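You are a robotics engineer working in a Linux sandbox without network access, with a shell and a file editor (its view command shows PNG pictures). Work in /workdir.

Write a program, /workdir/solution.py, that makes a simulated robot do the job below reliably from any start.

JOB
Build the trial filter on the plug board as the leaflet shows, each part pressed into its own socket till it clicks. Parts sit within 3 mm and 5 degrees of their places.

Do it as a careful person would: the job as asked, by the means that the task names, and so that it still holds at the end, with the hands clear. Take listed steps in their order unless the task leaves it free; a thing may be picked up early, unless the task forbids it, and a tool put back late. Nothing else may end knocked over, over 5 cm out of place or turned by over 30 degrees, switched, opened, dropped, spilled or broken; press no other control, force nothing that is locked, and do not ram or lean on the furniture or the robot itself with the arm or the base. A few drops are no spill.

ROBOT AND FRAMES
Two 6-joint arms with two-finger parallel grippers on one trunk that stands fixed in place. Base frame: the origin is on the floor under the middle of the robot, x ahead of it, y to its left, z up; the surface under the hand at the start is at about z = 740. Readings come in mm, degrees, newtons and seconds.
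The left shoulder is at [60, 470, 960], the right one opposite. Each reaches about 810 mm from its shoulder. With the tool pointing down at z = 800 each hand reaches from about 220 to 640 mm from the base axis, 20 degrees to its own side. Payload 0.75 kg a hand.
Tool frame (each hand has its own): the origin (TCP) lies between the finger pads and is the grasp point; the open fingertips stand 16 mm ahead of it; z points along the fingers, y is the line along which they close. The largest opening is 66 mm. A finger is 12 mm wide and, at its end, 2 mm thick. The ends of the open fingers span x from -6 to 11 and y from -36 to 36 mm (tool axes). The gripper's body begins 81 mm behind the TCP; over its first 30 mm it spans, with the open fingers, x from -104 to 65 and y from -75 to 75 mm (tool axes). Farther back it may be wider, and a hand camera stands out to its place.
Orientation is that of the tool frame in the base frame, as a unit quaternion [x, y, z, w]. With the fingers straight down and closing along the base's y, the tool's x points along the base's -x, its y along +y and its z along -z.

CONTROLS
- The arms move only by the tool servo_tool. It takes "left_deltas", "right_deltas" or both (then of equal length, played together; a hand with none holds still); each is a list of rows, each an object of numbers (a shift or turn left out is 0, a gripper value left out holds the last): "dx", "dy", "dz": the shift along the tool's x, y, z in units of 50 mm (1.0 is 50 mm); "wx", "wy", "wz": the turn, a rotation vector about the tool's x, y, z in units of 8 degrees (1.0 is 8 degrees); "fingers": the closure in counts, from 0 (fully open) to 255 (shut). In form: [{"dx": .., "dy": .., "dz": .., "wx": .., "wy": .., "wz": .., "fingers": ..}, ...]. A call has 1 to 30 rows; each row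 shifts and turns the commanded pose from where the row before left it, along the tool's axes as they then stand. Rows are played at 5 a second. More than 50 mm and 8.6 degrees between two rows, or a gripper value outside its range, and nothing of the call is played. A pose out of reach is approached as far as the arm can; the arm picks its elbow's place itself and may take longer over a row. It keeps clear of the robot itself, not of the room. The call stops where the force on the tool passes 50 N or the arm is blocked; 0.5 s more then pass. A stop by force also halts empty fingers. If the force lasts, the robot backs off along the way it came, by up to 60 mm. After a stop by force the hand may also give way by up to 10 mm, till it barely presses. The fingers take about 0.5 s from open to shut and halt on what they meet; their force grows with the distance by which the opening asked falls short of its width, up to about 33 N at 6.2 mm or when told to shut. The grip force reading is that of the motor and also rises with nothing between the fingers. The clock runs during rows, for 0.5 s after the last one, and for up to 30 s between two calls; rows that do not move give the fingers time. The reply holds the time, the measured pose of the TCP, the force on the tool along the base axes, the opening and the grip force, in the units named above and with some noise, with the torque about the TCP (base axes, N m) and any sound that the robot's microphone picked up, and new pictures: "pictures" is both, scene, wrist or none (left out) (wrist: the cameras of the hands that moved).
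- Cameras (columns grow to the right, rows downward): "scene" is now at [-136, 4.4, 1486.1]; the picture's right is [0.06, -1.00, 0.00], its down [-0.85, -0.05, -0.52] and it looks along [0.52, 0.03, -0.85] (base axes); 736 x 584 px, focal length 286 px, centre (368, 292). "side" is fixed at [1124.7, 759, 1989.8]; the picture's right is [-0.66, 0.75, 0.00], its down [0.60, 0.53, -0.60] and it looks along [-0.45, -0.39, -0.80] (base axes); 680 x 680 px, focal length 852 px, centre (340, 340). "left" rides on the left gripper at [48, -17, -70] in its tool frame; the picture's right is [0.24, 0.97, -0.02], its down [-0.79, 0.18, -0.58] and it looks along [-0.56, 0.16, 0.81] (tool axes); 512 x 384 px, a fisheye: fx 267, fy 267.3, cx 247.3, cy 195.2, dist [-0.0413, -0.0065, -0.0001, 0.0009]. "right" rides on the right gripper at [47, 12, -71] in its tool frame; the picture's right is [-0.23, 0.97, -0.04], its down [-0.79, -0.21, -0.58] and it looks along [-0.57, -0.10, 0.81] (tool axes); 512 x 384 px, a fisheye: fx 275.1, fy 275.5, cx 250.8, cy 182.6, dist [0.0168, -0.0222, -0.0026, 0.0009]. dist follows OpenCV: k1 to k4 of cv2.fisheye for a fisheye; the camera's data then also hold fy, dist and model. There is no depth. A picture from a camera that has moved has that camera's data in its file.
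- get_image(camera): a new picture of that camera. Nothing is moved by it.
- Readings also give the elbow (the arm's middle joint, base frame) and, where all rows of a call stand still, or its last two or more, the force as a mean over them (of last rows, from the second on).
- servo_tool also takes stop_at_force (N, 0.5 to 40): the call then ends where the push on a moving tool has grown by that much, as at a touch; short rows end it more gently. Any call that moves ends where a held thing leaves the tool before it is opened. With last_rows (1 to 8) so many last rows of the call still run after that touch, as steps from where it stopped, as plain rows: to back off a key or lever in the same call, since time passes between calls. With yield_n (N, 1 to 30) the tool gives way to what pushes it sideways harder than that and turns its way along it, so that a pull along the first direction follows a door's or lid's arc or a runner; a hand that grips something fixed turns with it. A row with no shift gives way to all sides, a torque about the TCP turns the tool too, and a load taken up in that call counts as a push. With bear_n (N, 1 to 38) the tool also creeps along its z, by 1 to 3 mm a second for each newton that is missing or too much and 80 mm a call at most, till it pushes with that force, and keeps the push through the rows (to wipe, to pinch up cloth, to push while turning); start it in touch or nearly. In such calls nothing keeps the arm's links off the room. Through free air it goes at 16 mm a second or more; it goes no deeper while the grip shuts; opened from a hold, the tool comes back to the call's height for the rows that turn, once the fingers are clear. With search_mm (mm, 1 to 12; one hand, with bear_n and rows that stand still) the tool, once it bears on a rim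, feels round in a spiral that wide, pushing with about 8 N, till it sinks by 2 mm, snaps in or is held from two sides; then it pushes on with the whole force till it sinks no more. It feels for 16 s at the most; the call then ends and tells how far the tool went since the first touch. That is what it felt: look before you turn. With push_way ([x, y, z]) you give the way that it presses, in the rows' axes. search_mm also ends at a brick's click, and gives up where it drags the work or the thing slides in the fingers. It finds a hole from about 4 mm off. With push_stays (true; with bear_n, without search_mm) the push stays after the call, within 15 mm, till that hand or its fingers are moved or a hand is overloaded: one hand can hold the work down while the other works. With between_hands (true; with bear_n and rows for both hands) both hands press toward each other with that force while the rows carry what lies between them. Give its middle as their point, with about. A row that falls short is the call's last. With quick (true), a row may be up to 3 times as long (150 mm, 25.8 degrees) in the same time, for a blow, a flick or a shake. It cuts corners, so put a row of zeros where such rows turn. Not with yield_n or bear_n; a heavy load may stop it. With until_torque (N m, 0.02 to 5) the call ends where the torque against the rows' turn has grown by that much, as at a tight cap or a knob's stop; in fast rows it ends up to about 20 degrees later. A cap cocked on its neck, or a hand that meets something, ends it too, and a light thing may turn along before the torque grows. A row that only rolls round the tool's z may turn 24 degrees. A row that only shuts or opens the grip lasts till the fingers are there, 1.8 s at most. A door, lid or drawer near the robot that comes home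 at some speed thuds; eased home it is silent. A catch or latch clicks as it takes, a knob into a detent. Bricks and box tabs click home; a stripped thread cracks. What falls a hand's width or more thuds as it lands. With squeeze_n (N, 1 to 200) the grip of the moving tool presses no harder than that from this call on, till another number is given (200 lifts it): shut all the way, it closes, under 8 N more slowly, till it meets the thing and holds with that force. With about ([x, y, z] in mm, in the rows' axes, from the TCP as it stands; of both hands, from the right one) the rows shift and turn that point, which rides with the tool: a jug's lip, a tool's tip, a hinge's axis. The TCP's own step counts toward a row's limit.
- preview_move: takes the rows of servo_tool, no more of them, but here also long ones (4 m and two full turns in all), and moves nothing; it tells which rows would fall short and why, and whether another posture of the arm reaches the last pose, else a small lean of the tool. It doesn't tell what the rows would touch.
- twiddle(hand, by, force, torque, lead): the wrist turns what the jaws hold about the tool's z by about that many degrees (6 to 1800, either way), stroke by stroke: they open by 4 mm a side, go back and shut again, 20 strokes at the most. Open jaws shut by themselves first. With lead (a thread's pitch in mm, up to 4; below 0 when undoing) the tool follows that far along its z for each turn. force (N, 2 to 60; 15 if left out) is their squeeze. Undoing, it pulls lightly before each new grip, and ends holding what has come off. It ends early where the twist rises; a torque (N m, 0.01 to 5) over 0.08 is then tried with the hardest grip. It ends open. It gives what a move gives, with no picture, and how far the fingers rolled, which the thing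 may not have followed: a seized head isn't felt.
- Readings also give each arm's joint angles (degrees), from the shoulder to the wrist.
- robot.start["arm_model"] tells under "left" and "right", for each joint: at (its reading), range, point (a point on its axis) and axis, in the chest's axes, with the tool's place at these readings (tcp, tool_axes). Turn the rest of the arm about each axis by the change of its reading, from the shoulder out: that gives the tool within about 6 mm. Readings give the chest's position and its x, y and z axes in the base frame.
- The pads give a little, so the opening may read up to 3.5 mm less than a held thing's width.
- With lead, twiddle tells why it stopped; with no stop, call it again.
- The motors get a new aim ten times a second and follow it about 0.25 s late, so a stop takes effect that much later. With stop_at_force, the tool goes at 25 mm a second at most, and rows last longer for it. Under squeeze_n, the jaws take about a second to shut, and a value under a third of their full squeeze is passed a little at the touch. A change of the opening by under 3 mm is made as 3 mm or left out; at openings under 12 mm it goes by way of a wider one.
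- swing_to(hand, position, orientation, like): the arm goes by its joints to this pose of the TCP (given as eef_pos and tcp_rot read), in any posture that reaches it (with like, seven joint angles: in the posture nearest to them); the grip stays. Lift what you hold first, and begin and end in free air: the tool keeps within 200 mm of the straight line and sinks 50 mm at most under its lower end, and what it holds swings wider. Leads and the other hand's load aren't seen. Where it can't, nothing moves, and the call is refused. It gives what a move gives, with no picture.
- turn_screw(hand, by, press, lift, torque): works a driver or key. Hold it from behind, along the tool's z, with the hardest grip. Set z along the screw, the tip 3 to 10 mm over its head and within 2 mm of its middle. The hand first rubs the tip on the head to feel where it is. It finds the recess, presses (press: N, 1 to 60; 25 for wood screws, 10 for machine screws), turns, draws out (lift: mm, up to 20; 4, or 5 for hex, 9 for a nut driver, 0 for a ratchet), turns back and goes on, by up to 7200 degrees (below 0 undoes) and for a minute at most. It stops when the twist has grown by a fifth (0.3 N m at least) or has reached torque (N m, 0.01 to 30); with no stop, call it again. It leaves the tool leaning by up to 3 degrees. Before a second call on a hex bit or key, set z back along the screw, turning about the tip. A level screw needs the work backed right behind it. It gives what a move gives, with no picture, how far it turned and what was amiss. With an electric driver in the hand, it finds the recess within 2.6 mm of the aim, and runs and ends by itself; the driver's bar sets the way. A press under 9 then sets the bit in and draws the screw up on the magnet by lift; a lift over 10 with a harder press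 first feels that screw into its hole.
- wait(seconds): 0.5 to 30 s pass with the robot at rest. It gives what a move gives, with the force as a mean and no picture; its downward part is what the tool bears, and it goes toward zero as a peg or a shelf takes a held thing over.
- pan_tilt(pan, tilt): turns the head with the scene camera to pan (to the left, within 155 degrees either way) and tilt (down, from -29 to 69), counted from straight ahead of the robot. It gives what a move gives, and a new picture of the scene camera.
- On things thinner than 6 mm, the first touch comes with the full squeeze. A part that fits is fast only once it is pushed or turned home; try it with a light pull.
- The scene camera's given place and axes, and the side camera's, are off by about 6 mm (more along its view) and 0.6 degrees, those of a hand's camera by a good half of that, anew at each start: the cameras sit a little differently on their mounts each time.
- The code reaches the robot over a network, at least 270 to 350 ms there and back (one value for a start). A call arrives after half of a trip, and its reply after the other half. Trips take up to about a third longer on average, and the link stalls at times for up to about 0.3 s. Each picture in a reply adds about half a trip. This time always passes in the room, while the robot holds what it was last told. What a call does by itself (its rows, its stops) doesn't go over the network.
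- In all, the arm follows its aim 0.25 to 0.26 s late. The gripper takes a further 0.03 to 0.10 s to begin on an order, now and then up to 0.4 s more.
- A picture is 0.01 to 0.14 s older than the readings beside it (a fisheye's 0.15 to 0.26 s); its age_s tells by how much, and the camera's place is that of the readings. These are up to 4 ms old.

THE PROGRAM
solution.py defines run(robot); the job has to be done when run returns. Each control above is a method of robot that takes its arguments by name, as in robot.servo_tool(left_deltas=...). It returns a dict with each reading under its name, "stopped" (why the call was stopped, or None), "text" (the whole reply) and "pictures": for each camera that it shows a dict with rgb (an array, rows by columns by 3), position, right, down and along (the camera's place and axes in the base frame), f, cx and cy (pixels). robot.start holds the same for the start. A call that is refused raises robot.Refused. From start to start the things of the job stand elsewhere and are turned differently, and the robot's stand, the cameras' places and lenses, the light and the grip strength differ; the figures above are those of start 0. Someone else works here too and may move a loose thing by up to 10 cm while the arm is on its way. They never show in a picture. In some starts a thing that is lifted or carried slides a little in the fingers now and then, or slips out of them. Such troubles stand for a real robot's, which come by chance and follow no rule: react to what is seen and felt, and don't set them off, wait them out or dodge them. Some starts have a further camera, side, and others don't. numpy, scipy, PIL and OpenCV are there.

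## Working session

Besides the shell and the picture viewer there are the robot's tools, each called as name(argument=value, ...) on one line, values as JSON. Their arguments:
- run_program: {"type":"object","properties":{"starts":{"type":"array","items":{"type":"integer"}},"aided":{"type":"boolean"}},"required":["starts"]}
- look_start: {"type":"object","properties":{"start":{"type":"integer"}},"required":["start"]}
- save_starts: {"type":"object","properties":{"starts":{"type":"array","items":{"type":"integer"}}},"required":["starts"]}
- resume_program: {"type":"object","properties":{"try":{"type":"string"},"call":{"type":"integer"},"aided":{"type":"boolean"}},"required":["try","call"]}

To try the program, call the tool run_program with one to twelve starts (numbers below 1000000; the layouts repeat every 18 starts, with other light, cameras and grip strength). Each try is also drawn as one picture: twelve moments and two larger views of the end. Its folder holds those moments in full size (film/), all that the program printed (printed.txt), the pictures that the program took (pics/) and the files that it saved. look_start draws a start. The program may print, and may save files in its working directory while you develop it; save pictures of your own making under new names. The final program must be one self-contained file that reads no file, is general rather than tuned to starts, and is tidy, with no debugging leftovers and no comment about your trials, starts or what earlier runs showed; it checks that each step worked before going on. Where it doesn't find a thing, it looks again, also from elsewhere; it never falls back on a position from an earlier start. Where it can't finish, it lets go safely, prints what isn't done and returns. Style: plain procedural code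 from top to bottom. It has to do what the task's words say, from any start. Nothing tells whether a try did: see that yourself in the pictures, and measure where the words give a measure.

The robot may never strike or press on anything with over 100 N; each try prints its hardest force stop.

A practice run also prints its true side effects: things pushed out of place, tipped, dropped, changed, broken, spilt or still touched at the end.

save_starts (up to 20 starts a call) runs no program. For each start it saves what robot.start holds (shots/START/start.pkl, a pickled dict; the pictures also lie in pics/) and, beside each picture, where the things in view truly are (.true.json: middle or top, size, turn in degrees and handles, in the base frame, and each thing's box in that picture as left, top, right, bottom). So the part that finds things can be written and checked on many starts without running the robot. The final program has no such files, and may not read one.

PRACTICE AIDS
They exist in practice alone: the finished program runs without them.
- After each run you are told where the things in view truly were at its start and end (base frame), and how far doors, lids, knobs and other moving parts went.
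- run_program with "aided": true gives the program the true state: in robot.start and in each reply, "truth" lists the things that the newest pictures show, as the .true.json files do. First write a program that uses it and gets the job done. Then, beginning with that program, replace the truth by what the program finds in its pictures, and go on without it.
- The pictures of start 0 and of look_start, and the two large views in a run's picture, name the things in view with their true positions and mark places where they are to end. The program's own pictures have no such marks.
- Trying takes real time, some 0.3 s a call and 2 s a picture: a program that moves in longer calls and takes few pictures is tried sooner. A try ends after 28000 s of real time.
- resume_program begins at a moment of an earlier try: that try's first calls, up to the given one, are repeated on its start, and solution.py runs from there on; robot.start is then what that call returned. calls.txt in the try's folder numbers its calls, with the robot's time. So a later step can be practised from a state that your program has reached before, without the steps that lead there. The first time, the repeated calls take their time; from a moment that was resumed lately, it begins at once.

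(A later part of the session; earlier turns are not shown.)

run_program(starts=[8,9,10,11,12,13])

```text
start 8: the program ran to its end; ended at 1390 s after 582 calls; force stops 0; side effects: none; picture: runs/016_start8/film.png
truly, at the start (base frame, mm): fuse plug middle [769.0, -426.0, 757.0], turned 152.0 degrees; large choke middle [502.0, -525.0, 757.0], turned -16.0 degrees; small choke middle [344.0, 60.0, 757.0], turned 149.0 degrees; line link middle [722.0, 325.0, 757.0], turned 169.0 degrees; neutral link middle [302.0, -255.0, 757.0], turned -72.0 degrees; large choke middle [479.0, 475.0, 757.0], turned -109.0 degrees; small choke middle [429.0, 240.0, 757.0], turned -117.0 degrees; neutral link middle [395.0, -462.0, 757.0], turned 49.0 degrees; earth link middle [333.0, 347.0, 757.0], turned 82.0 degrees; ferrite plug middle [303.0, -129.0, 757.0], turned -65.0 degrees; earth link middle [329.0, 145.0, 757.0], turned -8.0 degrees; earth link middle [641.0, 51.0, 757.0], turned 145.0 degrees; varistor plug middle [632.0, -104.0, 757.0], turned -3.0 degrees; resistor plug middle [342.0, 245.0, 757.0], turned -141.0 degrees; film capacitor middle [392.0, -275.0, 757.0], turned 64.0 degrees; film capacitor middle [524.0, 224.0, 759.0], turned 49.0 degrees
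truly, at the end (base frame, mm): fuse plug middle [584.0, 146.0, 780.0], turned 85.0 degrees; large choke middle [442.0, 37.0, 792.0], turned 85.0 degrees; small choke middle [564.0, -93.0, 788.0], turned 85.0 degrees; line link middle [554.0, -213.0, 782.0], turned 85.0 degrees; neutral link middle [452.0, 157.0, 781.0], turned 85.0 degrees; large choke middle [574.0, 27.0, 792.0], turned 85.0 degrees; small choke middle [432.0, -82.0, 787.0], turned 85.0 degrees; neutral link middle [422.0, -202.0, 782.0], turned 85.0 degrees; earth link middle [376.0, -198.0, 781.0], turned -95.0 degrees; ferrite plug middle [396.0, 41.0, 782.0], turned 85.0 degrees; earth link middle [406.0, 161.0, 781.0], turned 85.0 degrees; earth link middle [386.0, -78.0, 781.0], turned 85.0 degrees; varistor plug middle [515.0, 116.0, 787.0], turned -5.0 degrees; resistor plug middle [511.0, 68.0, 780.0], turned -5.0 degrees; film capacitor middle [505.0, -4.0, 786.0], turned -5.0 degrees; film capacitor middle [495.0, -124.0, 786.0], turned 175.0 degrees
calls 582 pics 112 real 1268s cpu 64s

start 9: the program ran to its end; ended at 432 s after 164 calls; force stops 0; side effects: none; picture: runs/016_start9/film.png
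truly, at the start (base frame, mm): fuse plug middle [608.0, -211.0, 753.0], turned -110.0 degrees; large choke middle [433.0, -427.0, 753.0], turned -28.0 degrees; small choke middle [285.0, 231.0, 753.0], turned -42.0 degrees; line link middle [242.0, 116.0, 753.0], turned 47.0 degrees; neutral link middle [516.0, -435.0, 753.0], turned -174.0 degrees; large choke middle [333.0, 478.0, 753.0], turned 166.0 degrees; small choke middle [492.0, 515.0, 753.0], turned -16.0 degrees; neutral link middle [367.0, -452.0, 753.0], turned 67.0 degrees; earth link middle [313.0, 280.0, 753.0], turned -103.0 degrees; ferrite plug middle [533.0, -256.0, 753.0], turned 67.0 degrees; earth link middle [614.0, 231.0, 753.0], turned -178.0 degrees; earth link middle [508.0, 254.0, 753.0], turned -112.0 degrees; varistor plug middle [231.0, -262.0, 753.0], turned 86.0 degrees; resistor plug middle [597.0, 103.0, 753.0], turned -2.0 degrees; film capacitor middle [256.0, -113.0, 753.0], turned -23.0 degrees; film capacitor middle [401.0, 437.0, 753.0], turned 44.0 degrees
truly, at the end (base frame, mm): fuse plug middle [525.0, 189.0, 776.0], turned 88.0 degrees; large choke middle [389.0, 72.0, 787.0], turned 88.0 degrees; small choke middle [269.0, 165.0, 753.0], turned -45.0 degrees; line link middle [515.0, -172.0, 777.0], turned 88.0 degrees; neutral link middle [516.0, -435.0, 753.0], turned -174.0 degrees; large choke middle [522.0, 69.0, 787.0], turned 88.0 degrees; small choke middle [518.0, -52.0, 783.0], turned 88.0 degrees; neutral link middle [367.0, -452.0, 753.0], turned 67.0 degrees; earth link middle [313.0, 280.0, 753.0], turned -103.0 degrees; ferrite plug middle [533.0, -256.0, 753.0], turned 67.0 degrees; earth link middle [614.0, 231.0, 753.0], turned -178.0 degrees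; earth link middle [508.0, 254.0, 753.0], turned -112.0 degrees; varistor plug middle [231.0, -262.0, 753.0], turned 86.0 degrees; resistor plug middle [597.0, 103.0, 753.0], turned -2.0 degrees; film capacitor middle [256.0, -113.0, 753.0], turned -23.0 degrees; film capacitor middle [401.0, 437.0, 753.0], turned 44.0 degrees
Traceback (most recent call last):
  File "solution.py", line 1704, in run
    try: _run(_L)
         ~~~~^^^^
  File "solution.py", line 1672, in run
    say("RESULT", index, fill_socket(job, index))
                         ~~~~~~~~~~~^^^^^^^^^^^^
  File "solution.py", line 1649, in fill_socket
    if not locate(job, part, move):
           ~~~~~~^^^^^^^^^^^^^^^^^
  File "solution.py", line 1463, in locate
    say("locate", part.kind, score, offset(frame, part.frame) * [1, 1, 1, 57, 57, 57], frame[2])
                                    ~~~~~~^^^^^^^^^^^^^^^^^^^
  File "solution.py", line 150, in offset
    return np.r_[frame[:3, 3] - reference[:3, 3], cv2.Rodrigues(frame[:3, :3] @ reference[:3, :3].T)[0].ravel()]
                 ~~~~~^^^^^^^
TypeError: 'NoneType' object is not subscriptable

calls 164 pics 56 real 419s cpu 38s

start 10: the program ran to its end; ended at 1122 s after 438 calls; force stops 1, the hardest at 51 N; side effects: none; picture: runs/016_start10/film.png
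truly, at the start (base frame, mm): fuse plug middle [278.0, -224.0, 750.0], turned -155.0 degrees; large choke middle [253.0, -294.0, 750.0], turned 139.0 degrees; small choke middle [316.0, 120.0, 750.0], turned 152.0 degrees; line link middle [303.0, 228.0, 750.0], turned 91.0 degrees; neutral link middle [448.0, -222.0, 752.0], turned 8.0 degrees; large choke middle [385.0, 506.0, 750.0], turned -5.0 degrees; small choke middle [307.0, 357.0, 750.0], turned 157.0 degrees; neutral link middle [570.0, -217.0, 750.0], turned 0.0 degrees; earth link middle [682.0, 368.0, 750.0], turned -103.0 degrees; ferrite plug middle [289.0, 52.0, 750.0], turned -85.0 degrees; earth link middle [537.0, 511.0, 750.0], turned -58.0 degrees; earth link middle [601.0, 246.0, 750.0], turned -21.0 degrees; varistor plug middle [422.0, -372.0, 750.0], turned -86.0 degrees; resistor plug middle [293.0, 519.0, 750.0], turned 99.0 degrees; film capacitor middle [274.0, -97.0, 750.0], turned 165.0 degrees; film capacitor middle [624.0, 288.0, 750.0], turned -90.0 degrees
truly, at the end (base frame, mm): fuse plug middle [545.0, 218.0, 773.0], turned 88.0 degrees; large choke middle [410.0, 102.0, 785.0], turned 88.0 degrees; small choke middle [406.0, -18.0, 781.0], turned 88.0 degrees; line link middle [535.0, -142.0, 774.0], turned 88.0 degrees; neutral link middle [413.0, 221.0, 774.0], turned 88.0 degrees; large choke middle [541.0, 98.0, 785.0], turned 88.0 degrees; small choke middle [538.0, -22.0, 780.0], turned 88.0 degrees; neutral link middle [403.0, -139.0, 774.0], turned 88.0 degrees; earth link middle [682.0, 368.0, 750.0], turned -103.0 degrees; ferrite plug middle [289.0, 52.0, 750.0], turned -85.0 degrees; earth link middle [537.0, 511.0, 750.0], turned -58.0 degrees; earth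 link middle [601.0, 246.0, 750.0], turned -21.0 degrees; varistor plug middle [422.0, -373.0, 750.0], turned -87.0 degrees; resistor plug middle [293.0, 519.0, 750.0], turned 99.0 degrees; film capacitor middle [274.0, -97.0, 750.0], turned 165.0 degrees; film capacitor middle [624.0, 288.0, 750.0], turned -90.0 degrees
Traceback (most recent call last):
  File "solution.py", line 1704, in run
    try: _run(_L)
         ~~~~^^^^
  File "solution.py", line 1672, in run
    say("RESULT", index, fill_socket(job, index))
                         ~~~~~~~~~~~^^^^^^^^^^^^
  File "solution.py", line 1649, in fill_socket
    if not locate(job, part, move):
           ~~~~~~^^^^^^^^^^^^^^^^^
  File "solution.py", line 1463, in locate
    say("locate", part.kind, score, offset(frame, part.frame) * [1, 1, 1, 57, 57, 57], frame[2])
                                    ~~~~~~^^^^^^^^^^^^^^^^^^^
  File "solution.py", line 150, in offset
    return np.r_[frame[:3, 3] - reference[:3, 3], cv2.Rodrigues(frame[:3, :3] @ reference[:3, :3].T)[0].ravel()]
                 ~~~~~^^^^^^^
TypeError: 'NoneType' object is not subscriptable

calls 438 pics 95 real 1067s cpu 51s

start 11: the program ran to its end; ended at 1627 s after 693 calls; force stops 0; side effects: none; picture: runs/016_start11/film.png
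truly, at the start (base frame, mm): fuse plug middle [726.0, -377.0, 757.0], turned 135.0 degrees; large choke middle [572.0, -483.0, 757.0], turned 18.0 degrees; small choke middle [236.0, 303.0, 757.0], turned -179.0 degrees; line link middle [287.0, 92.0, 757.0], turned -159.0 degrees; neutral link middle [382.0, -474.0, 757.0], turned -49.0 degrees; large choke middle [614.0, 177.0, 757.0], turned -112.0 degrees; small choke middle [705.0, 286.0, 757.0], turned 59.0 degrees; neutral link middle [636.0, -463.0, 757.0], turned -41.0 degrees; earth link middle [624.0, 326.0, 757.0], turned -120.0 degrees; ferrite plug middle [299.0, -166.0, 757.0], turned 141.0 degrees; earth link middle [261.0, 164.0, 757.0], turned -79.0 degrees; earth link middle [463.0, 252.0, 757.0], turned -62.0 degrees; varistor plug middle [719.0, -282.0, 757.0], turned 12.0 degrees; resistor plug middle [289.0, 16.0, 757.0], turned -44.0 degrees; film capacitor middle [593.0, -266.0, 757.0], turned -84.0 degrees; film capacitor middle [368.0, 432.0, 757.0], turned 28.0 degrees
truly, at the end (base frame, mm): fuse plug middle [520.0, 174.0, 779.0], turned 97.0 degrees; large choke middle [404.0, 38.0, 792.0], turned 97.0 degrees; small choke middle [418.0, -81.0, 787.0], turned 97.0 degrees; line link middle [564.0, -184.0, 781.0], turned 97.0 degrees; neutral link middle [389.0, 158.0, 781.0], turned 97.0 degrees; large choke middle [535.0, 55.0, 792.0], turned 97.0 degrees; small choke middle [549.0, -65.0, 787.0], turned 97.0 degrees; neutral link middle [433.0, -200.0, 781.0], turned 97.0 degrees; earth link middle [372.0, -86.0, 782.0], turned 97.0 degrees; ferrite plug middle [358.0, 33.0, 782.0], turned 97.0 degrees; earth link middle [387.0, -206.0, 782.0], turned 97.0 degrees; earth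 link middle [343.0, 153.0, 781.0], turned 97.0 degrees; varistor plug middle [458.0, 130.0, 787.0], turned 7.0 degrees; resistor plug middle [464.0, 82.0, 779.0], turned 7.0 degrees; film capacitor middle [473.0, 11.0, 786.0], turned 7.0 degrees; film capacitor middle [487.0, -108.0, 786.0], turned -173.0 degrees
calls 693 pics 122 real 1488s cpu 68s

start 12: the program ran to its end; ended at 698 s after 249 calls; force stops 0; side effects: none; picture: runs/016_start12/film.png
truly, at the start (base frame, mm): fuse plug middle [292.0, -455.0, 755.0], turned 80.0 degrees; large choke middle [411.0, -407.0, 755.0], turned -58.0 degrees; small choke middle [582.0, 155.0, 755.0], turned -44.0 degrees; line link middle [456.0, 506.0, 755.0], turned 21.0 degrees; neutral link middle [394.0, -461.0, 755.0], turned 75.0 degrees; large choke middle [692.0, 383.0, 755.0], turned 121.0 degrees; small choke middle [294.0, 484.0, 755.0], turned -81.0 degrees; neutral link middle [606.0, -273.0, 755.0], turned -130.0 degrees; earth link middle [374.0, 538.0, 755.0], turned 93.0 degrees; ferrite plug middle [297.0, -212.0, 755.0], turned -28.0 degrees; earth link middle [292.0, 278.0, 755.0], turned 30.0 degrees; earth link middle [373.0, 474.0, 755.0], turned -28.0 degrees; varistor plug middle [323.0, -397.0, 755.0], turned -82.0 degrees; resistor plug middle [523.0, 272.0, 755.0], turned -107.0 degrees; film capacitor middle [578.0, -403.0, 755.0], turned 136.0 degrees; film capacitor middle [527.0, 495.0, 755.0], turned 54.0 degrees
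truly, at the end (base frame, mm): fuse plug middle [515.0, 207.0, 777.0], turned 89.0 degrees; large choke middle [512.0, 87.0, 790.0], turned 89.0 degrees; small choke middle [582.0, 155.0, 755.0], turned -44.0 degrees; line link middle [456.0, 506.0, 755.0], turned 21.0 degrees; neutral link middle [394.0, -461.0, 755.0], turned 75.0 degrees; large choke middle [692.0, 383.0, 755.0], turned 121.0 degrees; small choke middle [523.0, -18.0, 781.0], turned 165.0 degrees; neutral link middle [606.0, -273.0, 755.0], turned -130.0 degrees; earth link middle [374.0, 538.0, 755.0], turned 93.0 degrees; ferrite plug middle [297.0, -212.0, 755.0], turned -28.0 degrees; earth link middle [292.0, 278.0, 755.0], turned 30.0 degrees; earth link middle [373.0, 474.0, 755.0], turned -28.0 degrees; varistor plug middle [323.0, -397.0, 755.0], turned -82.0 degrees; resistor plug middle [523.0, 272.0, 755.0], turned -107.0 degrees; film capacitor middle [578.0, -403.0, 755.0], turned 136.0 degrees; film capacitor middle [527.0, 495.0, 755.0], turned 54.0 degrees
Traceback (most recent call last):
  File "solution.py", line 1704, in run
    try: _run(_L)
         ~~~~^^^^
  File "solution.py", line 1672, in run
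    say("RESULT", index, fill_socket(job, index))
                         ~~~~~~~~~~~^^^^^^^^^^^^
  File "solution.py", line 1649, in fill_socket
    if not locate(job, part, move):
           ~~~~~~^^^^^^^^^^^^^^^^^
  File "solution.py", line 1463, in locate
    say("locate", part.kind, score, offset(frame, part.frame) * [1, 1, 1, 57, 57, 57], frame[2])
                                    ~~~~~~^^^^^^^^^^^^^^^^^^^
  File "solution.py", line 150, in offset
    return np.r_[frame[:3, 3] - reference[:3, 3], cv2.Rodrigues(frame[:3, :3] @ reference[:3, :3].T)[0].ravel()]
                 ~~~~~^^^^^^^
TypeError: 'NoneType' object is not subscriptable

calls 249 pics 71 real 691s cpu 36s

start 13: the program ran to its end; ended at 254 s after 81 calls; force stops 0; side effects: none; picture: runs/016_start13/film.png
truly, at the start (base frame, mm): fuse plug middle [608.0, -248.0, 752.0], turned 152.0 degrees; large choke middle [704.0, -435.0, 752.0], turned 63.0 degrees; small choke middle [721.0, 375.0, 752.0], turned -122.0 degrees; line link middle [599.0, 425.0, 752.0], turned 53.0 degrees; neutral link middle [392.0, -277.0, 752.0], turned -175.0 degrees; large choke middle [697.0, 227.0, 752.0], turned 90.0 degrees; small choke middle [334.0, 388.0, 752.0], turned 71.0 degrees; neutral link middle [293.0, -208.0, 752.0], turned 167.0 degrees; earth link middle [482.0, 416.0, 752.0], turned -2.0 degrees; ferrite plug middle [304.0, -283.0, 752.0], turned 60.0 degrees; earth link middle [255.0, 94.0, 752.0], turned 70.0 degrees; earth link middle [518.0, 241.0, 752.0], turned 68.0 degrees; varistor plug middle [478.0, -276.0, 752.0], turned -102.0 degrees; resistor plug middle [611.0, 222.0, 752.0], turned -95.0 degrees; film capacitor middle [296.0, -493.0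, 752.0], turned 73.0 degrees; film capacitor middle [440.0, 242.0, 752.0], turned 102.0 degrees
truly, at the end (base frame, mm): fuse plug middle [529.0, 157.0, 775.0], turned 91.0 degrees; large choke middle [704.0, -435.0, 752.0], turned 63.0 degrees; small choke middle [779.0, 358.0, 752.0], turned -133.0 degrees; line link middle [599.0, 425.0, 752.0], turned 53.0 degrees; neutral link middle [392.0, -277.0, 752.0], turned -175.0 degrees; large choke middle [697.0, 227.0, 752.0], turned 90.0 degrees; small choke middle [334.0, 388.0, 752.0], turned 71.0 degrees; neutral link middle [293.0, -208.0, 752.0], turned 167.0 degrees; earth link middle [482.0, 416.0, 752.0], turned -2.0 degrees; ferrite plug middle [304.0, -283.0, 752.0], turned 60.0 degrees; earth link middle [255.0, 94.0, 752.0], turned 70.0 degrees; earth link middle [518.0, 241.0, 752.0], turned 68.0 degrees; varistor plug middle [478.0, -276.0, 752.0], turned -102.0 degrees; resistor plug middle [611.0, 222.0, 752.0], turned -95.0 degrees; film capacitor middle [296.0, -493.0, 752.0], turned 73.0 degrees; film capacitor middle [440.0, 242.0, 752.0], turned 102.0 degrees
Traceback (most recent call last):
  File "solution.py", line 1704, in run
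    try: _run(_L)
         ~~~~^^^^
  File "solution.py", line 1672, in run
    say("RESULT", index, fill_socket(job, index))
                         ~~~~~~~~~~~^^^^^^^^^^^^
  File "solution.py", line 1649, in fill_socket
    if not locate(job, part, move):
           ~~~~~~^^^^^^^^^^^^^^^^^
  File "solution.py", line 1463, in locate
    say("locate", part.kind, score, offset(frame, part.frame) * [1, 1, 1, 57, 57, 57], frame[2])
                                    ~~~~~~^^^^^^^^^^^^^^^^^^^
  File "solution.py", line 150, in offset
    return np.r_[frame[:3, 3] - reference[:3, 3], cv2.Rodrigues(frame[:3, :3] @ reference[:3, :3].T)[0].ravel()]
                 ~~~~~^^^^^^^
TypeError: 'NoneType' object is not subscriptable

calls 81 pics 43 real 230s cpu 28s
```

```bash
cd /workdir && ls src dev runs && wc -l src/*.py
```

```text
dev:
base.py
boards.pkl
cal.pkl
close.pkl
col10.pkl
col14.pkl
e1.py
e10.py
e11.py
e2.py
e3.py
e4.py
e5.py
e6.py
e7.py
e8.py
e9.py
fits.py
gt.pkl
gt.py
ins.sh
mounts.pkl
t1.py
t10.py
t11.py
t12.py
t13.py
t14.py
t15.py
t16.py
t17.py
t18.py
t19.py
t2.py
t20.py
t21.py
t22.py
t23.py
t24.py
t25.py
t26.py
t3.py
t4.py
t5.py
t6.py
t7.py
t8.py
t9.py
wrap.py
x0.py
x1.py

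runs:
002_start0
004_start0
005_start1
005_start2
005_start8
006_start1
007_start1
008_start1
009_start12
010_start0
010_start1
010_start2
010_start28
010_start4
010_start5
011_start0
012_start0
013_start0
013_start18
013_start36
014_start0
014_start3
014_start6
014_start7
015_start0
015_start6
015_start7
016_start10
016_start11
016_start12
016_start13
016_start8
016_start9

src:
a_geom.py
b_kin.py
c_board.py
d_parts.py
e_see.py
f_move.py
g_plan.py
h_look.py
i_hands.py
j_job.py
  156 src/a_geom.py
  122 src/b_kin.py
  177 src/c_board.py
   87 src/d_parts.py
  397 src/e_see.py
  188 src/f_move.py
  252 src/g_plan.py
  100 src/h_look.py
  156 src/i_hands.py
   39 src/j_job.py
 1674 total
```

```bash
cd /workdir && cat src/a_geom.py src/b_kin.py src/c_board.py
```

```text
from types import SimpleNamespace

import cv2
import numpy as np
from scipy import ndimage
from scipy.optimize import linear_sum_assignment
from scipy.spatial.transform import Rotation

HANDS = ("left", "right")
X, Y, Z = np.eye(3)


# ---------------------------------------------------------------- poses (4 x 4, mm)

def first_of(items):
    return items[0]


def unit(v):
    v = np.asarray(v, float)
    return v / np.maximum(np.linalg.norm(v, axis=-1, keepdims=True), 1e-12)


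def rotation(vector):
    return cv2.Rodrigues(np.asarray(vector, float))[0]


def turn(axis, degrees):
    return rotation(np.radians(degrees) * np.asarray(axis, float))


def rotation_vector(matrix):
    return Rotation.from_matrix(matrix[:3, :3]).as_rotvec()


def pose(axes=None, place=(0, 0, 0)):
    result = np.eye(4)
    if axes is not None:
        result[:3, :3] = axes
    result[:3, 3] = place
    return result


def inverse(frame):
    return pose(frame[:3, :3].T, -frame[:3, :3].T @ frame[:3, 3])


def apply(frame, points):
    return np.asarray(points, float) @ frame[:3, :3].T + frame[:3, 3]


def shifted(frames, shift):
    return pose(place=shift) @ frames


def apart(a, b):
    """Distance (mm) and angle (degrees) between two poses."""
    cosine = (np.sum(a[:3, :3] * b[:3, :3]) - 1) / 2
    return np.linalg.norm(a[:3, 3] - b[:3, 3]), np.degrees(np.arccos(np.clip(cosine, -1, 1)))


def between(a, b, share):
    step = rotation_vector(a[:3, :3].T @ b[:3, :3])
    return pose(a[:3, :3] @ rotation(share * step), a[:3, 3] + share * (b[:3, 3] - a[:3, 3]))


def nudged(frame, step):
    """The pose shifted by step[:3] and turned about its own origin by step[3:] (radians)."""
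    return pose(rotation(step[3:]) @ frame[:3, :3], frame[:3, 3] + step[:3])


# ---------------------------------------------------------------- cameras

def camera_pose(picture):
    axes = np.array([picture["right"], picture["down"], picture["along"]], float).T
    left, _, right = np.linalg.svd(axes)
    return pose(left @ right, picture["position"])


def lens_curve(picture, angle):
    k = picture["dist"]
    square = angle * angle
    return angle * (1 + square * (k[0] + square * (k[1] + square * (k[2] + square * k[3]))))


def project(picture, points):
    """Pixels of points that are given in the camera's frame."""
    points = np.asarray(points, float)
    if picture.get("model") == "fisheye":
        radius = np.maximum(np.hypot(points[..., 0], points[..., 1]), 1e-9)
        scale = lens_curve(picture, np.minimum(np.arctan2(radius, points[..., 2]), 1.45)) / radius
    else:
        scale = 1 / np.maximum(points[..., 2], 1e-3)
    return np.stack([picture["cx"] + picture["f"] * scale * points[..., 0],
                     picture["cy"] + picture.get("fy", picture["f"]) * scale * points[..., 1]], -1)


def rays(picture, pixels):
    """Unit lines of sight of pixels, in the camera's frame."""
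    pixels = np.asarray(pixels, float)
    u = (pixels[..., 0] - picture["cx"]) / picture["f"]
    v = (pixels[..., 1] - picture["cy"]) / picture.get("fy", picture["f"])
    if picture.get("model") != "fisheye":
        return unit(np.stack([u, v, np.ones_like(u)], -1))
    radius = np.maximum(np.hypot(u, v), 1e-9)
    angles = np.linspace(0, 1.45, 600)
    angle = np.interp(radius, np.maximum.accumulate(lens_curve(picture, angles)), angles)
    return np.stack([u / radius * np.sin(angle), v / radius * np.sin(angle), np.cos(angle)], -1)


def on_level(picture, camera, pixels, height):
    """Where the pixels' lines of sight meet a level plane."""
    ways = rays(picture, pixels) @ camera[:3, :3].T
    return camera[:3, 3] + ways * ((height - camera[2, 3]) / np.minimum(ways[..., 2:], -1e-3))


def sample(image, pixels, outside=0):
    """The image's values at any array of pixels."""
    flat = np.asarray(pixels, np.float32).reshape(-1, 2)
    count = len(flat)
    flat = np.concatenate([flat, np.zeros((-count % 512 or 512, 2), np.float32)]).reshape(-1, 512, 2)
    values = cv2.remap(image, flat, None, cv2.INTER_LINEAR, borderValue=(outside,) * 4)
    return values.reshape((-1,) + image.shape[2:])[:count].reshape(np.shape(pixels)[:-1] + image.shape[2:])


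def in_view(picture, pixels, margin=4):
    height, width = picture["rgb"].shape[:2]
    u, v = pixels[..., 0], pixels[..., 1]
    inside = (u > margin) & (u < width - 1 - margin) & (v > margin) & (v < height - 1 - margin)
    if picture.get("model") == "fisheye":
        inside &= np.hypot(u - picture["cx"], v - picture["cy"]) < 0.5 * width - margin
    return inside


def fit_pose(misses, start, prior, weight, spread, rounds=4):
    """The pose near a prior that makes misses(pose) small, outliers aside; and its information matrix."""
    frame = start
    steps = np.diag([0.05] * 3 + [0.0005] * 3)
    for _ in range(rounds):
        miss = misses(frame)
        slope = np.array([(misses(nudged(frame, step)) - miss) / step.sum() for step in steps]).T
        trust = 1 / (1 + (miss / (2 * spread)) ** 2) ** 2 / spread ** 2
        known = slope.T @ (slope * trust[:, None])
        frame = nudged(frame, -np.linalg.solve(known + weight, slope.T @ (miss * trust) + weight @ offset(frame, prior)))
    return frame, known


def offset(frame, reference):
    """The step that nudges the reference onto the pose."""
    return np.r_[frame[:3, 3] - reference[:3, 3], cv2.Rodrigues(frame[:3, :3] @ reference[:3, :3].T)[0].ravel()]


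def doubt(millimetres, degrees, axes=np.eye(3)):
    """The information matrix of a pose that is this uncertain along and about these axes."""
    both = np.kron(np.eye(2), axes)
    return both @ np.diag(1 / np.r_[np.ones(3) * millimetres, np.ones(3) * np.radians(degrees)] ** 2) @ both.T


# ---------------------------------------------------------------- the arms' geometry

UPPER_ARM = np.array([59.55, 0, 300.0])
FOREARM = 300.0
HAND_LENGTH = 199.7
STIFFNESS = 1000 * np.array([150, 200, 330, 58, 140, 14])  # N mm per radian
# By how many degrees each joint trails its aim: per N m of weight, by friction, and by friction per N m.
DRAG = np.array([[0, 0.15, 0], [0.1, 0.45, 0.06], [0.1, 0.35, 0.03], [0.1, 0.1, 0], [0.1, 0.2, 0], [0, 0.25, 0]])
DRAG_DOUBT = np.array([[0, 0.1, 0], [0.15, 0.25, 0.05], [0.15, 0.2, 0.04], [0.3, 0.1, 0], [0.5, 0.15, 0], [0, 0.15, 0]])


def roll(angle):
    c, s = np.cos(angle), np.sin(angle)
    return np.array([[c, -s, 0], [s, c, 0], [0, 0, 1]])


def pitch(angle):
    c, s = np.cos(angle), np.sin(angle)
    return np.array([[c, 0, s], [0, 1, 0], [-s, 0, c]])


def chain(arm, joints):
    """The tool's pose, and a point and the axis of each joint, at these angles (radians)."""
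    side, shoulder = arm.side, arm.shoulder
    waist = roll(side * joints[0])
    elbow = shoulder + waist @ pitch(joints[1]) @ UPPER_ARM
    forearm = waist @ pitch(joints[1] + joints[2]) @ roll(side * joints[3])
    wrist = elbow + FOREARM * forearm[:, 2]
    hand = forearm @ pitch(joints[4]) @ roll(side * joints[5])
    points = np.array([shoulder, shoulder, elbow, wrist, wrist, wrist])
    axes = np.array([side * Z, waist[:, 1], waist[:, 1], side * forearm[:, 2], forearm[:, 1], side * hand[:, 2]])
    return pose(hand, wrist + HAND_LENGTH * hand[:, 2]), points, axes


def forward(arm, joints):
    return chain(arm, joints)[0]


def backward(arm, tools):
    """Joint angles for one pose of the tool or many, with the elbow up and the wrist bent downward."""
    wrist = tools[..., :3, 3] - HAND_LENGTH * tools[..., :3, 2] - arm.shoulder
    x, y, z = wrist.reshape(-1, 3).T
    upper, crook = np.linalg.norm(UPPER_ARM), np.arctan2(UPPER_ARM[0], UPPER_ARM[2])
    span = np.clip(np.sqrt(x * x + y * y + z * z), 20, upper + FOREARM - 1e-6)
    heading = np.arctan2(y, x)
    lean = (np.arctan2(np.hypot(x, y), z) - crook
            - np.arccos((upper ** 2 + span ** 2 - FOREARM ** 2) / (2 * upper * span)))
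    bend = crook + np.arccos((span ** 2 - upper ** 2 - FOREARM ** 2) / (2 * upper * FOREARM))
    forearm = Rotation.from_euler("ZY", np.c_[heading, lean + bend]).as_matrix()
    rest = forearm.transpose(0, 2, 1) @ tools[..., :3, :3].reshape(-1, 3, 3)
    twist, spin = np.arctan2(rest[:, 1, 2], rest[:, 0, 2]), np.arctan2(rest[:, 2, 1], -rest[:, 2, 0])
    nod = np.arccos(np.clip(rest[:, 2, 2], -1, 1))
    joints = np.c_[arm.side * heading, lean, bend, arm.side * twist, nod, arm.side * spin]
    return joints.reshape(tools.shape[:-2] + (6,))


def read_tool(reply, name):
    return pose(Rotation.from_quat(reply[name + "_tcp_rot"]).as_matrix(), reply[name + "_eef_pos"])


def new_arm(start, name):
    """An arm: base maps its readings to the board's frame, zero holds its joints' offsets."""
    model = start["arm_model"][name]
    shoulder = np.array(start["chest position"]) + np.array(model["point"][1]) @ np.array(start["chest axes"])
    arm = SimpleNamespace(name=name, side=np.sign(model["axis"][0][2]), shoulder=shoulder,
                          base=np.eye(4), zero=np.zeros(6), views=[], gap=start[name + "_finger_gap"],
                          lens=start["pictures"][name], part=None, adrift=True, ways=np.zeros(6),
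                          drag=DRAG.copy(), drag_scatter=np.array([np.diag(row ** 2) for row in DRAG_DOUBT]))
    tool = read_tool(start, name)
    arm.joints = arm.aim = arm.goal = backward(arm, tool)
    arm.mount = arm.stated_mount = inverse(tool) @ camera_pose(arm.lens)
    arm.stated_base = arm.base
    return arm


def tool_at(arm, joints=None):
    """The tool's true pose in the board's frame, at these readings or the latest ones."""
    return arm.base @ forward(arm, (arm.joints if joints is None else joints) + arm.zero)


def joints_for(arm, tool):
    return backward(arm, inverse(arm.base) @ tool) - arm.zero


def levers(points, axes, place):
    """How a frame at a place shifts and turns for turns about these axes (6 x n)."""
    return np.hstack([np.cross(axes, place - points), axes]).T


def joint_levers(arm, joints, place):
    _, points, axes = chain(arm, joints + arm.zero)
    return levers(apply(arm.base, points), axes @ arm.base[:3, :3].T, place)


def calibrate(arm, rounds):
    """Fits the arm's base, its joints' offsets and its camera's mount to all its views of the board."""
    prior = 1 / np.r_[15, 15, 15, np.radians([0.4, 0.4, 3]),
                      np.radians([0.01, 0.5, 0.5, 2.5, 2.5, 4]), 3, 3, 3, np.radians([0.4, 0.4, 0.4])] ** 2
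    for _ in range(rounds):
        hub = pose(place=arm.shoulder)
        known = np.diag(prior)
        pull = -prior * np.r_[offset(arm.base @ hub, arm.stated_base @ hub), arm.zero,
                              offset(arm.mount, arm.stated_mount)]
        for joints, seen, scatter in arm.views:
            tool = tool_at(arm, joints)
            camera = tool @ arm.mount
            by_joints = joint_levers(arm, joints, camera[:3, 3])
            slope = np.hstack([np.eye(6, 3), levers(apply(arm.base, arm.shoulder), np.eye(3), camera[:3, 3]),
                               by_joints, np.kron(np.eye(2), tool[:3, :3])])
            weight = np.linalg.inv(scatter + by_joints @ by_joints.T * np.radians(0.035) ** 2)
            miss = offset(seen, camera)
            if len(arm.views) > 7:
                weight = weight / (1 + miss @ weight @ miss / 30)
            known += slope.T @ weight @ slope
            pull += slope.T @ weight @ miss
        step = np.linalg.solve(known, pull)
        arm.base = nudged(arm.base @ hub, step[:6]) @ inverse(hub)
        arm.zero = arm.zero + step[6:12]
        arm.mount = nudged(arm.mount, step[12:])
    arm.unsure = np.linalg.inv(known)


# ---------------------------------------------------------------- the plug board

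# Board frame: x to the reader's right, y away from the reader, z up from the printed face.
BOARD_BOX = (-225.0, 225.0, -137.0, 97.0)
# The leaflet's step, the part, and the socket's x, y and turn.
SOCKETS = [
    (2, "fuse", -180, 66, 0), (2, "large choke", -60, 66, 0),
    (2, "small choke", 60, 66, 0), (2, "line link", 180, 66, 0),
    (2, "neutral link", -180, -66, 0), (2, "large choke", -60, -66, 0),
    (2, "small choke", 60, -66, 0), (2, "neutral link", 180, -66, 0),
    (3, "earth link", -180, -112, 0), (3, "ferrite", -60, -112, 0),
    (3, "earth link", 60, -112, 0), (3, "earth link", 180, -112, 0),
    (3, "varistor", -144, 0, 90), (3, "resistor", -96, 0, 90),
    (3, "film capacitor", -24, 0, 90), (3, "film capacitor", 96, 0, 90),
    (3, "4.7 nF capacitor", 24, 22, 90), (3, "4.7 nF capacitor", 24, -22, 90),
    (3, "1 nF capacitor", 144, 22, 90), (3, "1 nF capacitor", 144, -22, 90),
]
SEATS = [pose(turn(Z, angle), (x, y, 0)) for _, _, x, y, angle in SOCKETS]
PIN_OFFSET = 9.5
PAD_HALF = 14.5
HOLES = np.concatenate([apply(seat, [(-PIN_OFFSET, 0, 0), (PIN_OFFSET, 0, 0)]) for seat in SEATS])
# The printed wires, from end to end.
WIRES = np.array(
    [(x + 17, y, x + 103, y) for x in (-180, -60, 60) for y in (66, -66, -112)]
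    + [(x, y, x + 8, y) for x in (-205, 197) for y in (66, -66, -112)]
    + [(x, a, x, b) for x in (-144, -96, -24, 96) for a, b in ((17, 63), (-63, -26))]
    + [(x, a, x, b) for x in (24, 144) for a, b in ((48, 63), (-63, -48))]
    + [(x, -109, x, -2) for x in (2, 122)] + [(x + 2, 0, x + 19, 0) for x in (2, 122)], float)


def board_print():
    """The board's print in shades of grey, a pixel to a millimetre, with the origin in the middle."""
    image = np.full((1600, 2400), 0.45, np.float32)

    def pixel(x, y):
        return int(1200 + 4 * x), int(800 + 4 * y)

    cv2.rectangle(image, pixel(*BOARD_BOX[::2]), pixel(*BOARD_BOX[1::2]), 1.0, -1)
    for wire in WIRES:
        cv2.line(image, pixel(*wire[:2]), pixel(*wire[2:]), 0.3, 7)
    for x, y, _ in (seat[:3, 3] for seat in SEATS):
        cv2.rectangle(image, pixel(x - PAD_HALF, y - PAD_HALF), pixel(x + PAD_HALF, y + PAD_HALF), 0.75, -1)
    for x, y, _ in HOLES:
        cv2.circle(image, pixel(x, y), 12, 0.2, -1)
    return cv2.resize(image, None, fx=0.25, fy=0.25, interpolation=cv2.INTER_AREA)


BOARD_PRINT = board_print()


def level_grid(box, step, height=0.0):
    """Points of a level grid; rows run along y and columns along x."""
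    x, y = np.meshgrid(np.arange(box[0], box[1], step), np.arange(box[2], box[3], step))
    return np.stack([x, y, np.full(x.shape, height)], -1)


def band_pass(image, fine, coarse):
    return cv2.GaussianBlur(image, (0, 0), fine) - cv2.GaussianBlur(image, (0, 0), coarse)


def shade(picture):
    return np.log(picture["rgb"].astype(np.float32).mean(2) + 25)


def find_board(picture, height):
    """The board's rough pose in the base frame from a far picture, and how well it matches."""
    step = 3.0
    grid = level_grid((0, 950, -750, 750), step, height)
    view = sample(shade(picture), project(picture, apply(inverse(camera_pose(picture)), grid)), 4.0)
    view = np.clip(band_pass(view, 0.7, 6), -0.15, 0.15)
    patch = level_grid((-270, 271, -270, 271), step)
    soft = cv2.GaussianBlur(BOARD_PRINT, (0, 0), 1.5)
    best = (-1, None)
    for angle in np.arange(-180, 180, 1.5):
        local = patch @ turn(Z, angle)
        wanted = np.clip(band_pass(np.log(sample(soft, local[..., :2] + (300, 200), 0.45)), 0.7, 6), -0.15, 0.15)
        _, score, _, (column, row) = cv2.minMaxLoc(cv2.matchTemplate(view, wanted, cv2.TM_CCORR))
        score /= np.sum(wanted ** 2)
        if score > best[0]:
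            best = (score, pose(turn(Z, angle), grid[row + len(patch) // 2, column + len(patch) // 2]))
    return best[1], best[0]


def board_stripes():
    """Dark stripes of the print: their middles, the ways across them, and their widths."""
    stripes = []
    for wire in WIRES:
        a, b = np.r_[wire[:2], 0], np.r_[wire[2:], 0]
        for middle in np.linspace(a, b, int(np.linalg.norm(b - a) / 9) + 3)[1:-1]:
            stripes.append([*middle, *np.cross(unit(b - a), Z), 1.8])
    for hole in HOLES:
        stripes += [[*hole, *unit(way), 4.0] for way in (X, Y, X + Y, X - Y)]
    for seat in SEATS:
        stripes.append([*seat[:3, 3], *seat[:3, 1], 2 * PAD_HALF])
        stripes += [[*apply(seat, (0, y, 0)), *seat[:3, 0], 2 * PAD_HALF] for y in (-11, 11)]
    stripes = np.array(stripes)
    return stripes[:, :3], stripes[:, 3:6], stripes[:, 6]


STRIPES = board_stripes()


def match_stripes(picture, grey, camera, reach):
    """Finds the stripes within reach (pixels) of where this camera pose expects them."""
    middle, across, width = STRIPES
    view = inverse(camera)
    pixel = project(picture, apply(view, middle))
    lengthwise = unit(project(picture, apply(view, middle + np.cross(across, Z))) - pixel)
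    normal = lengthwise[:, ::-1] * (1, -1)
    scale = np.abs(np.sum((project(picture, apply(view, middle + across)) - pixel) * normal, 1))
    keep = in_view(picture, pixel, 6) & (scale > 0.3)
    middle, across, width, normal, scale, lengthwise = (
        values[keep] for values in (middle, across, width, normal, scale, lengthwise))
    shifts = np.arange(-reach, reach + 0.1, 0.5)
    half = np.maximum(width * scale / 2, 1.3)

    def profile(extra):
        lengths = (shifts + extra[:, None]) / scale[:, None]
        pixels = project(picture, apply(view, middle[:, None] + lengths[..., None] * across[:, None]))
        return sum(sample(grey, pixels + k * lengthwise[:, None], 3.0) for k in (-1, 0, 1)) / 3

    falling = profile(-half - 1.3) - profile(-half + 1.3)
    rising = profile(half + 1.3) - profile(half - 1.3)
    strength = np.sqrt(np.maximum(falling, 0) * np.maximum(rising, 0))
    shift, peak, index = peaks(strength, shifts)
    rows = np.arange(len(index))
    even = np.abs(falling - rising)[rows, index] < 0.7 * peak
    found = (peak > 0.05) & even & (np.abs(shift) < reach - 0.4)
    seen = project(picture, apply(view, middle + (shift / scale)[:, None] * across))
    return middle[found], seen[found], normal[found]


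def peaks(curves, shifts):
    """Where each row peaks, between the samples; its height; and the nearest sample."""
    index = np.clip(curves.argmax(1), 1, len(shifts) - 2)
    a, b, c = (curves[np.arange(len(index)), index + k] for k in (-1, 0, 1))
    fine = np.clip(0.5 * (c - a) / np.maximum(2 * b - a - c, 1e-9), -1, 1)
    return shifts[index] + fine * (shifts[1] - shifts[0]), b, index


def rough_cameras(picture, grey, camera):
    """Camera poses round the given one under which the board's print matches best."""
    step, reach = 2.0, 22
    soft = cv2.GaussianBlur(BOARD_PRINT, (0, 0), 1)
    wanted = np.log(sample(soft, level_grid((-240, 240, -152, 112), step)[..., :2] + (300, 200)))
    wanted = np.clip(band_pass(wanted, 1.2, 5), -0.12, 0.12)
    grid = level_grid(np.array([-240, 240, -152, 112]) + step * reach * np.array([-1, 1, -1, 1]), step)
    found = []
    for rise in (-16, 0, 16):
        for lean in [np.zeros(3)] + [sign * axis for axis in (X, Y, Z, X + Y, X - Y) for sign in (1, -1)]:
            trial = nudged(camera, np.r_[0, 0, rise, np.radians(3) * lean])
            pixels = project(picture, apply(inverse(trial), grid))
            view = np.clip(band_pass(sample(grey, pixels), 1.2, 5), -0.12, 0.12)
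            view *= cv2.erode(in_view(picture, pixels).astype(np.uint8), np.ones((15, 15)))
            _, score, _, corner = cv2.minMaxLoc(cv2.matchTemplate(view, wanted, cv2.TM_CCORR))
            found.append((score, shifted(trial, np.r_[step * (reach - np.array(corner)), 0])))
    return [trial for _, trial in sorted(found, key=lambda item: -item[0])[:4]]


def camera_over_board(picture, guess, rough=False):
    """The camera's pose in the board's frame, its information matrix and the count of matches."""
    grey = shade(picture)
    best = (guess, np.zeros((6, 6)), 0)
    for camera in rough_cameras(picture, grey, guess) if rough else [guess]:
        for reach, spread in ((12, 3), (8, 1.5), (5, 0.8), (3, 0.4), (3, 0.25)):
            points, seen, normal = match_stripes(picture, grey, camera, reach)

            def misses(trial):
                return np.sum((project(picture, apply(inverse(trial), points)) - seen) * normal, 1)

            camera, known = fit_pose(misses, camera, guess, doubt(15, 3) if rough else doubt(3, 0.8), spread)
        count = np.sum(np.abs(misses(camera)) < 0.45)
        if count > max(best[2], 24, 0.62 * len(points)):
            best = (camera, known, count)
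    return best
```

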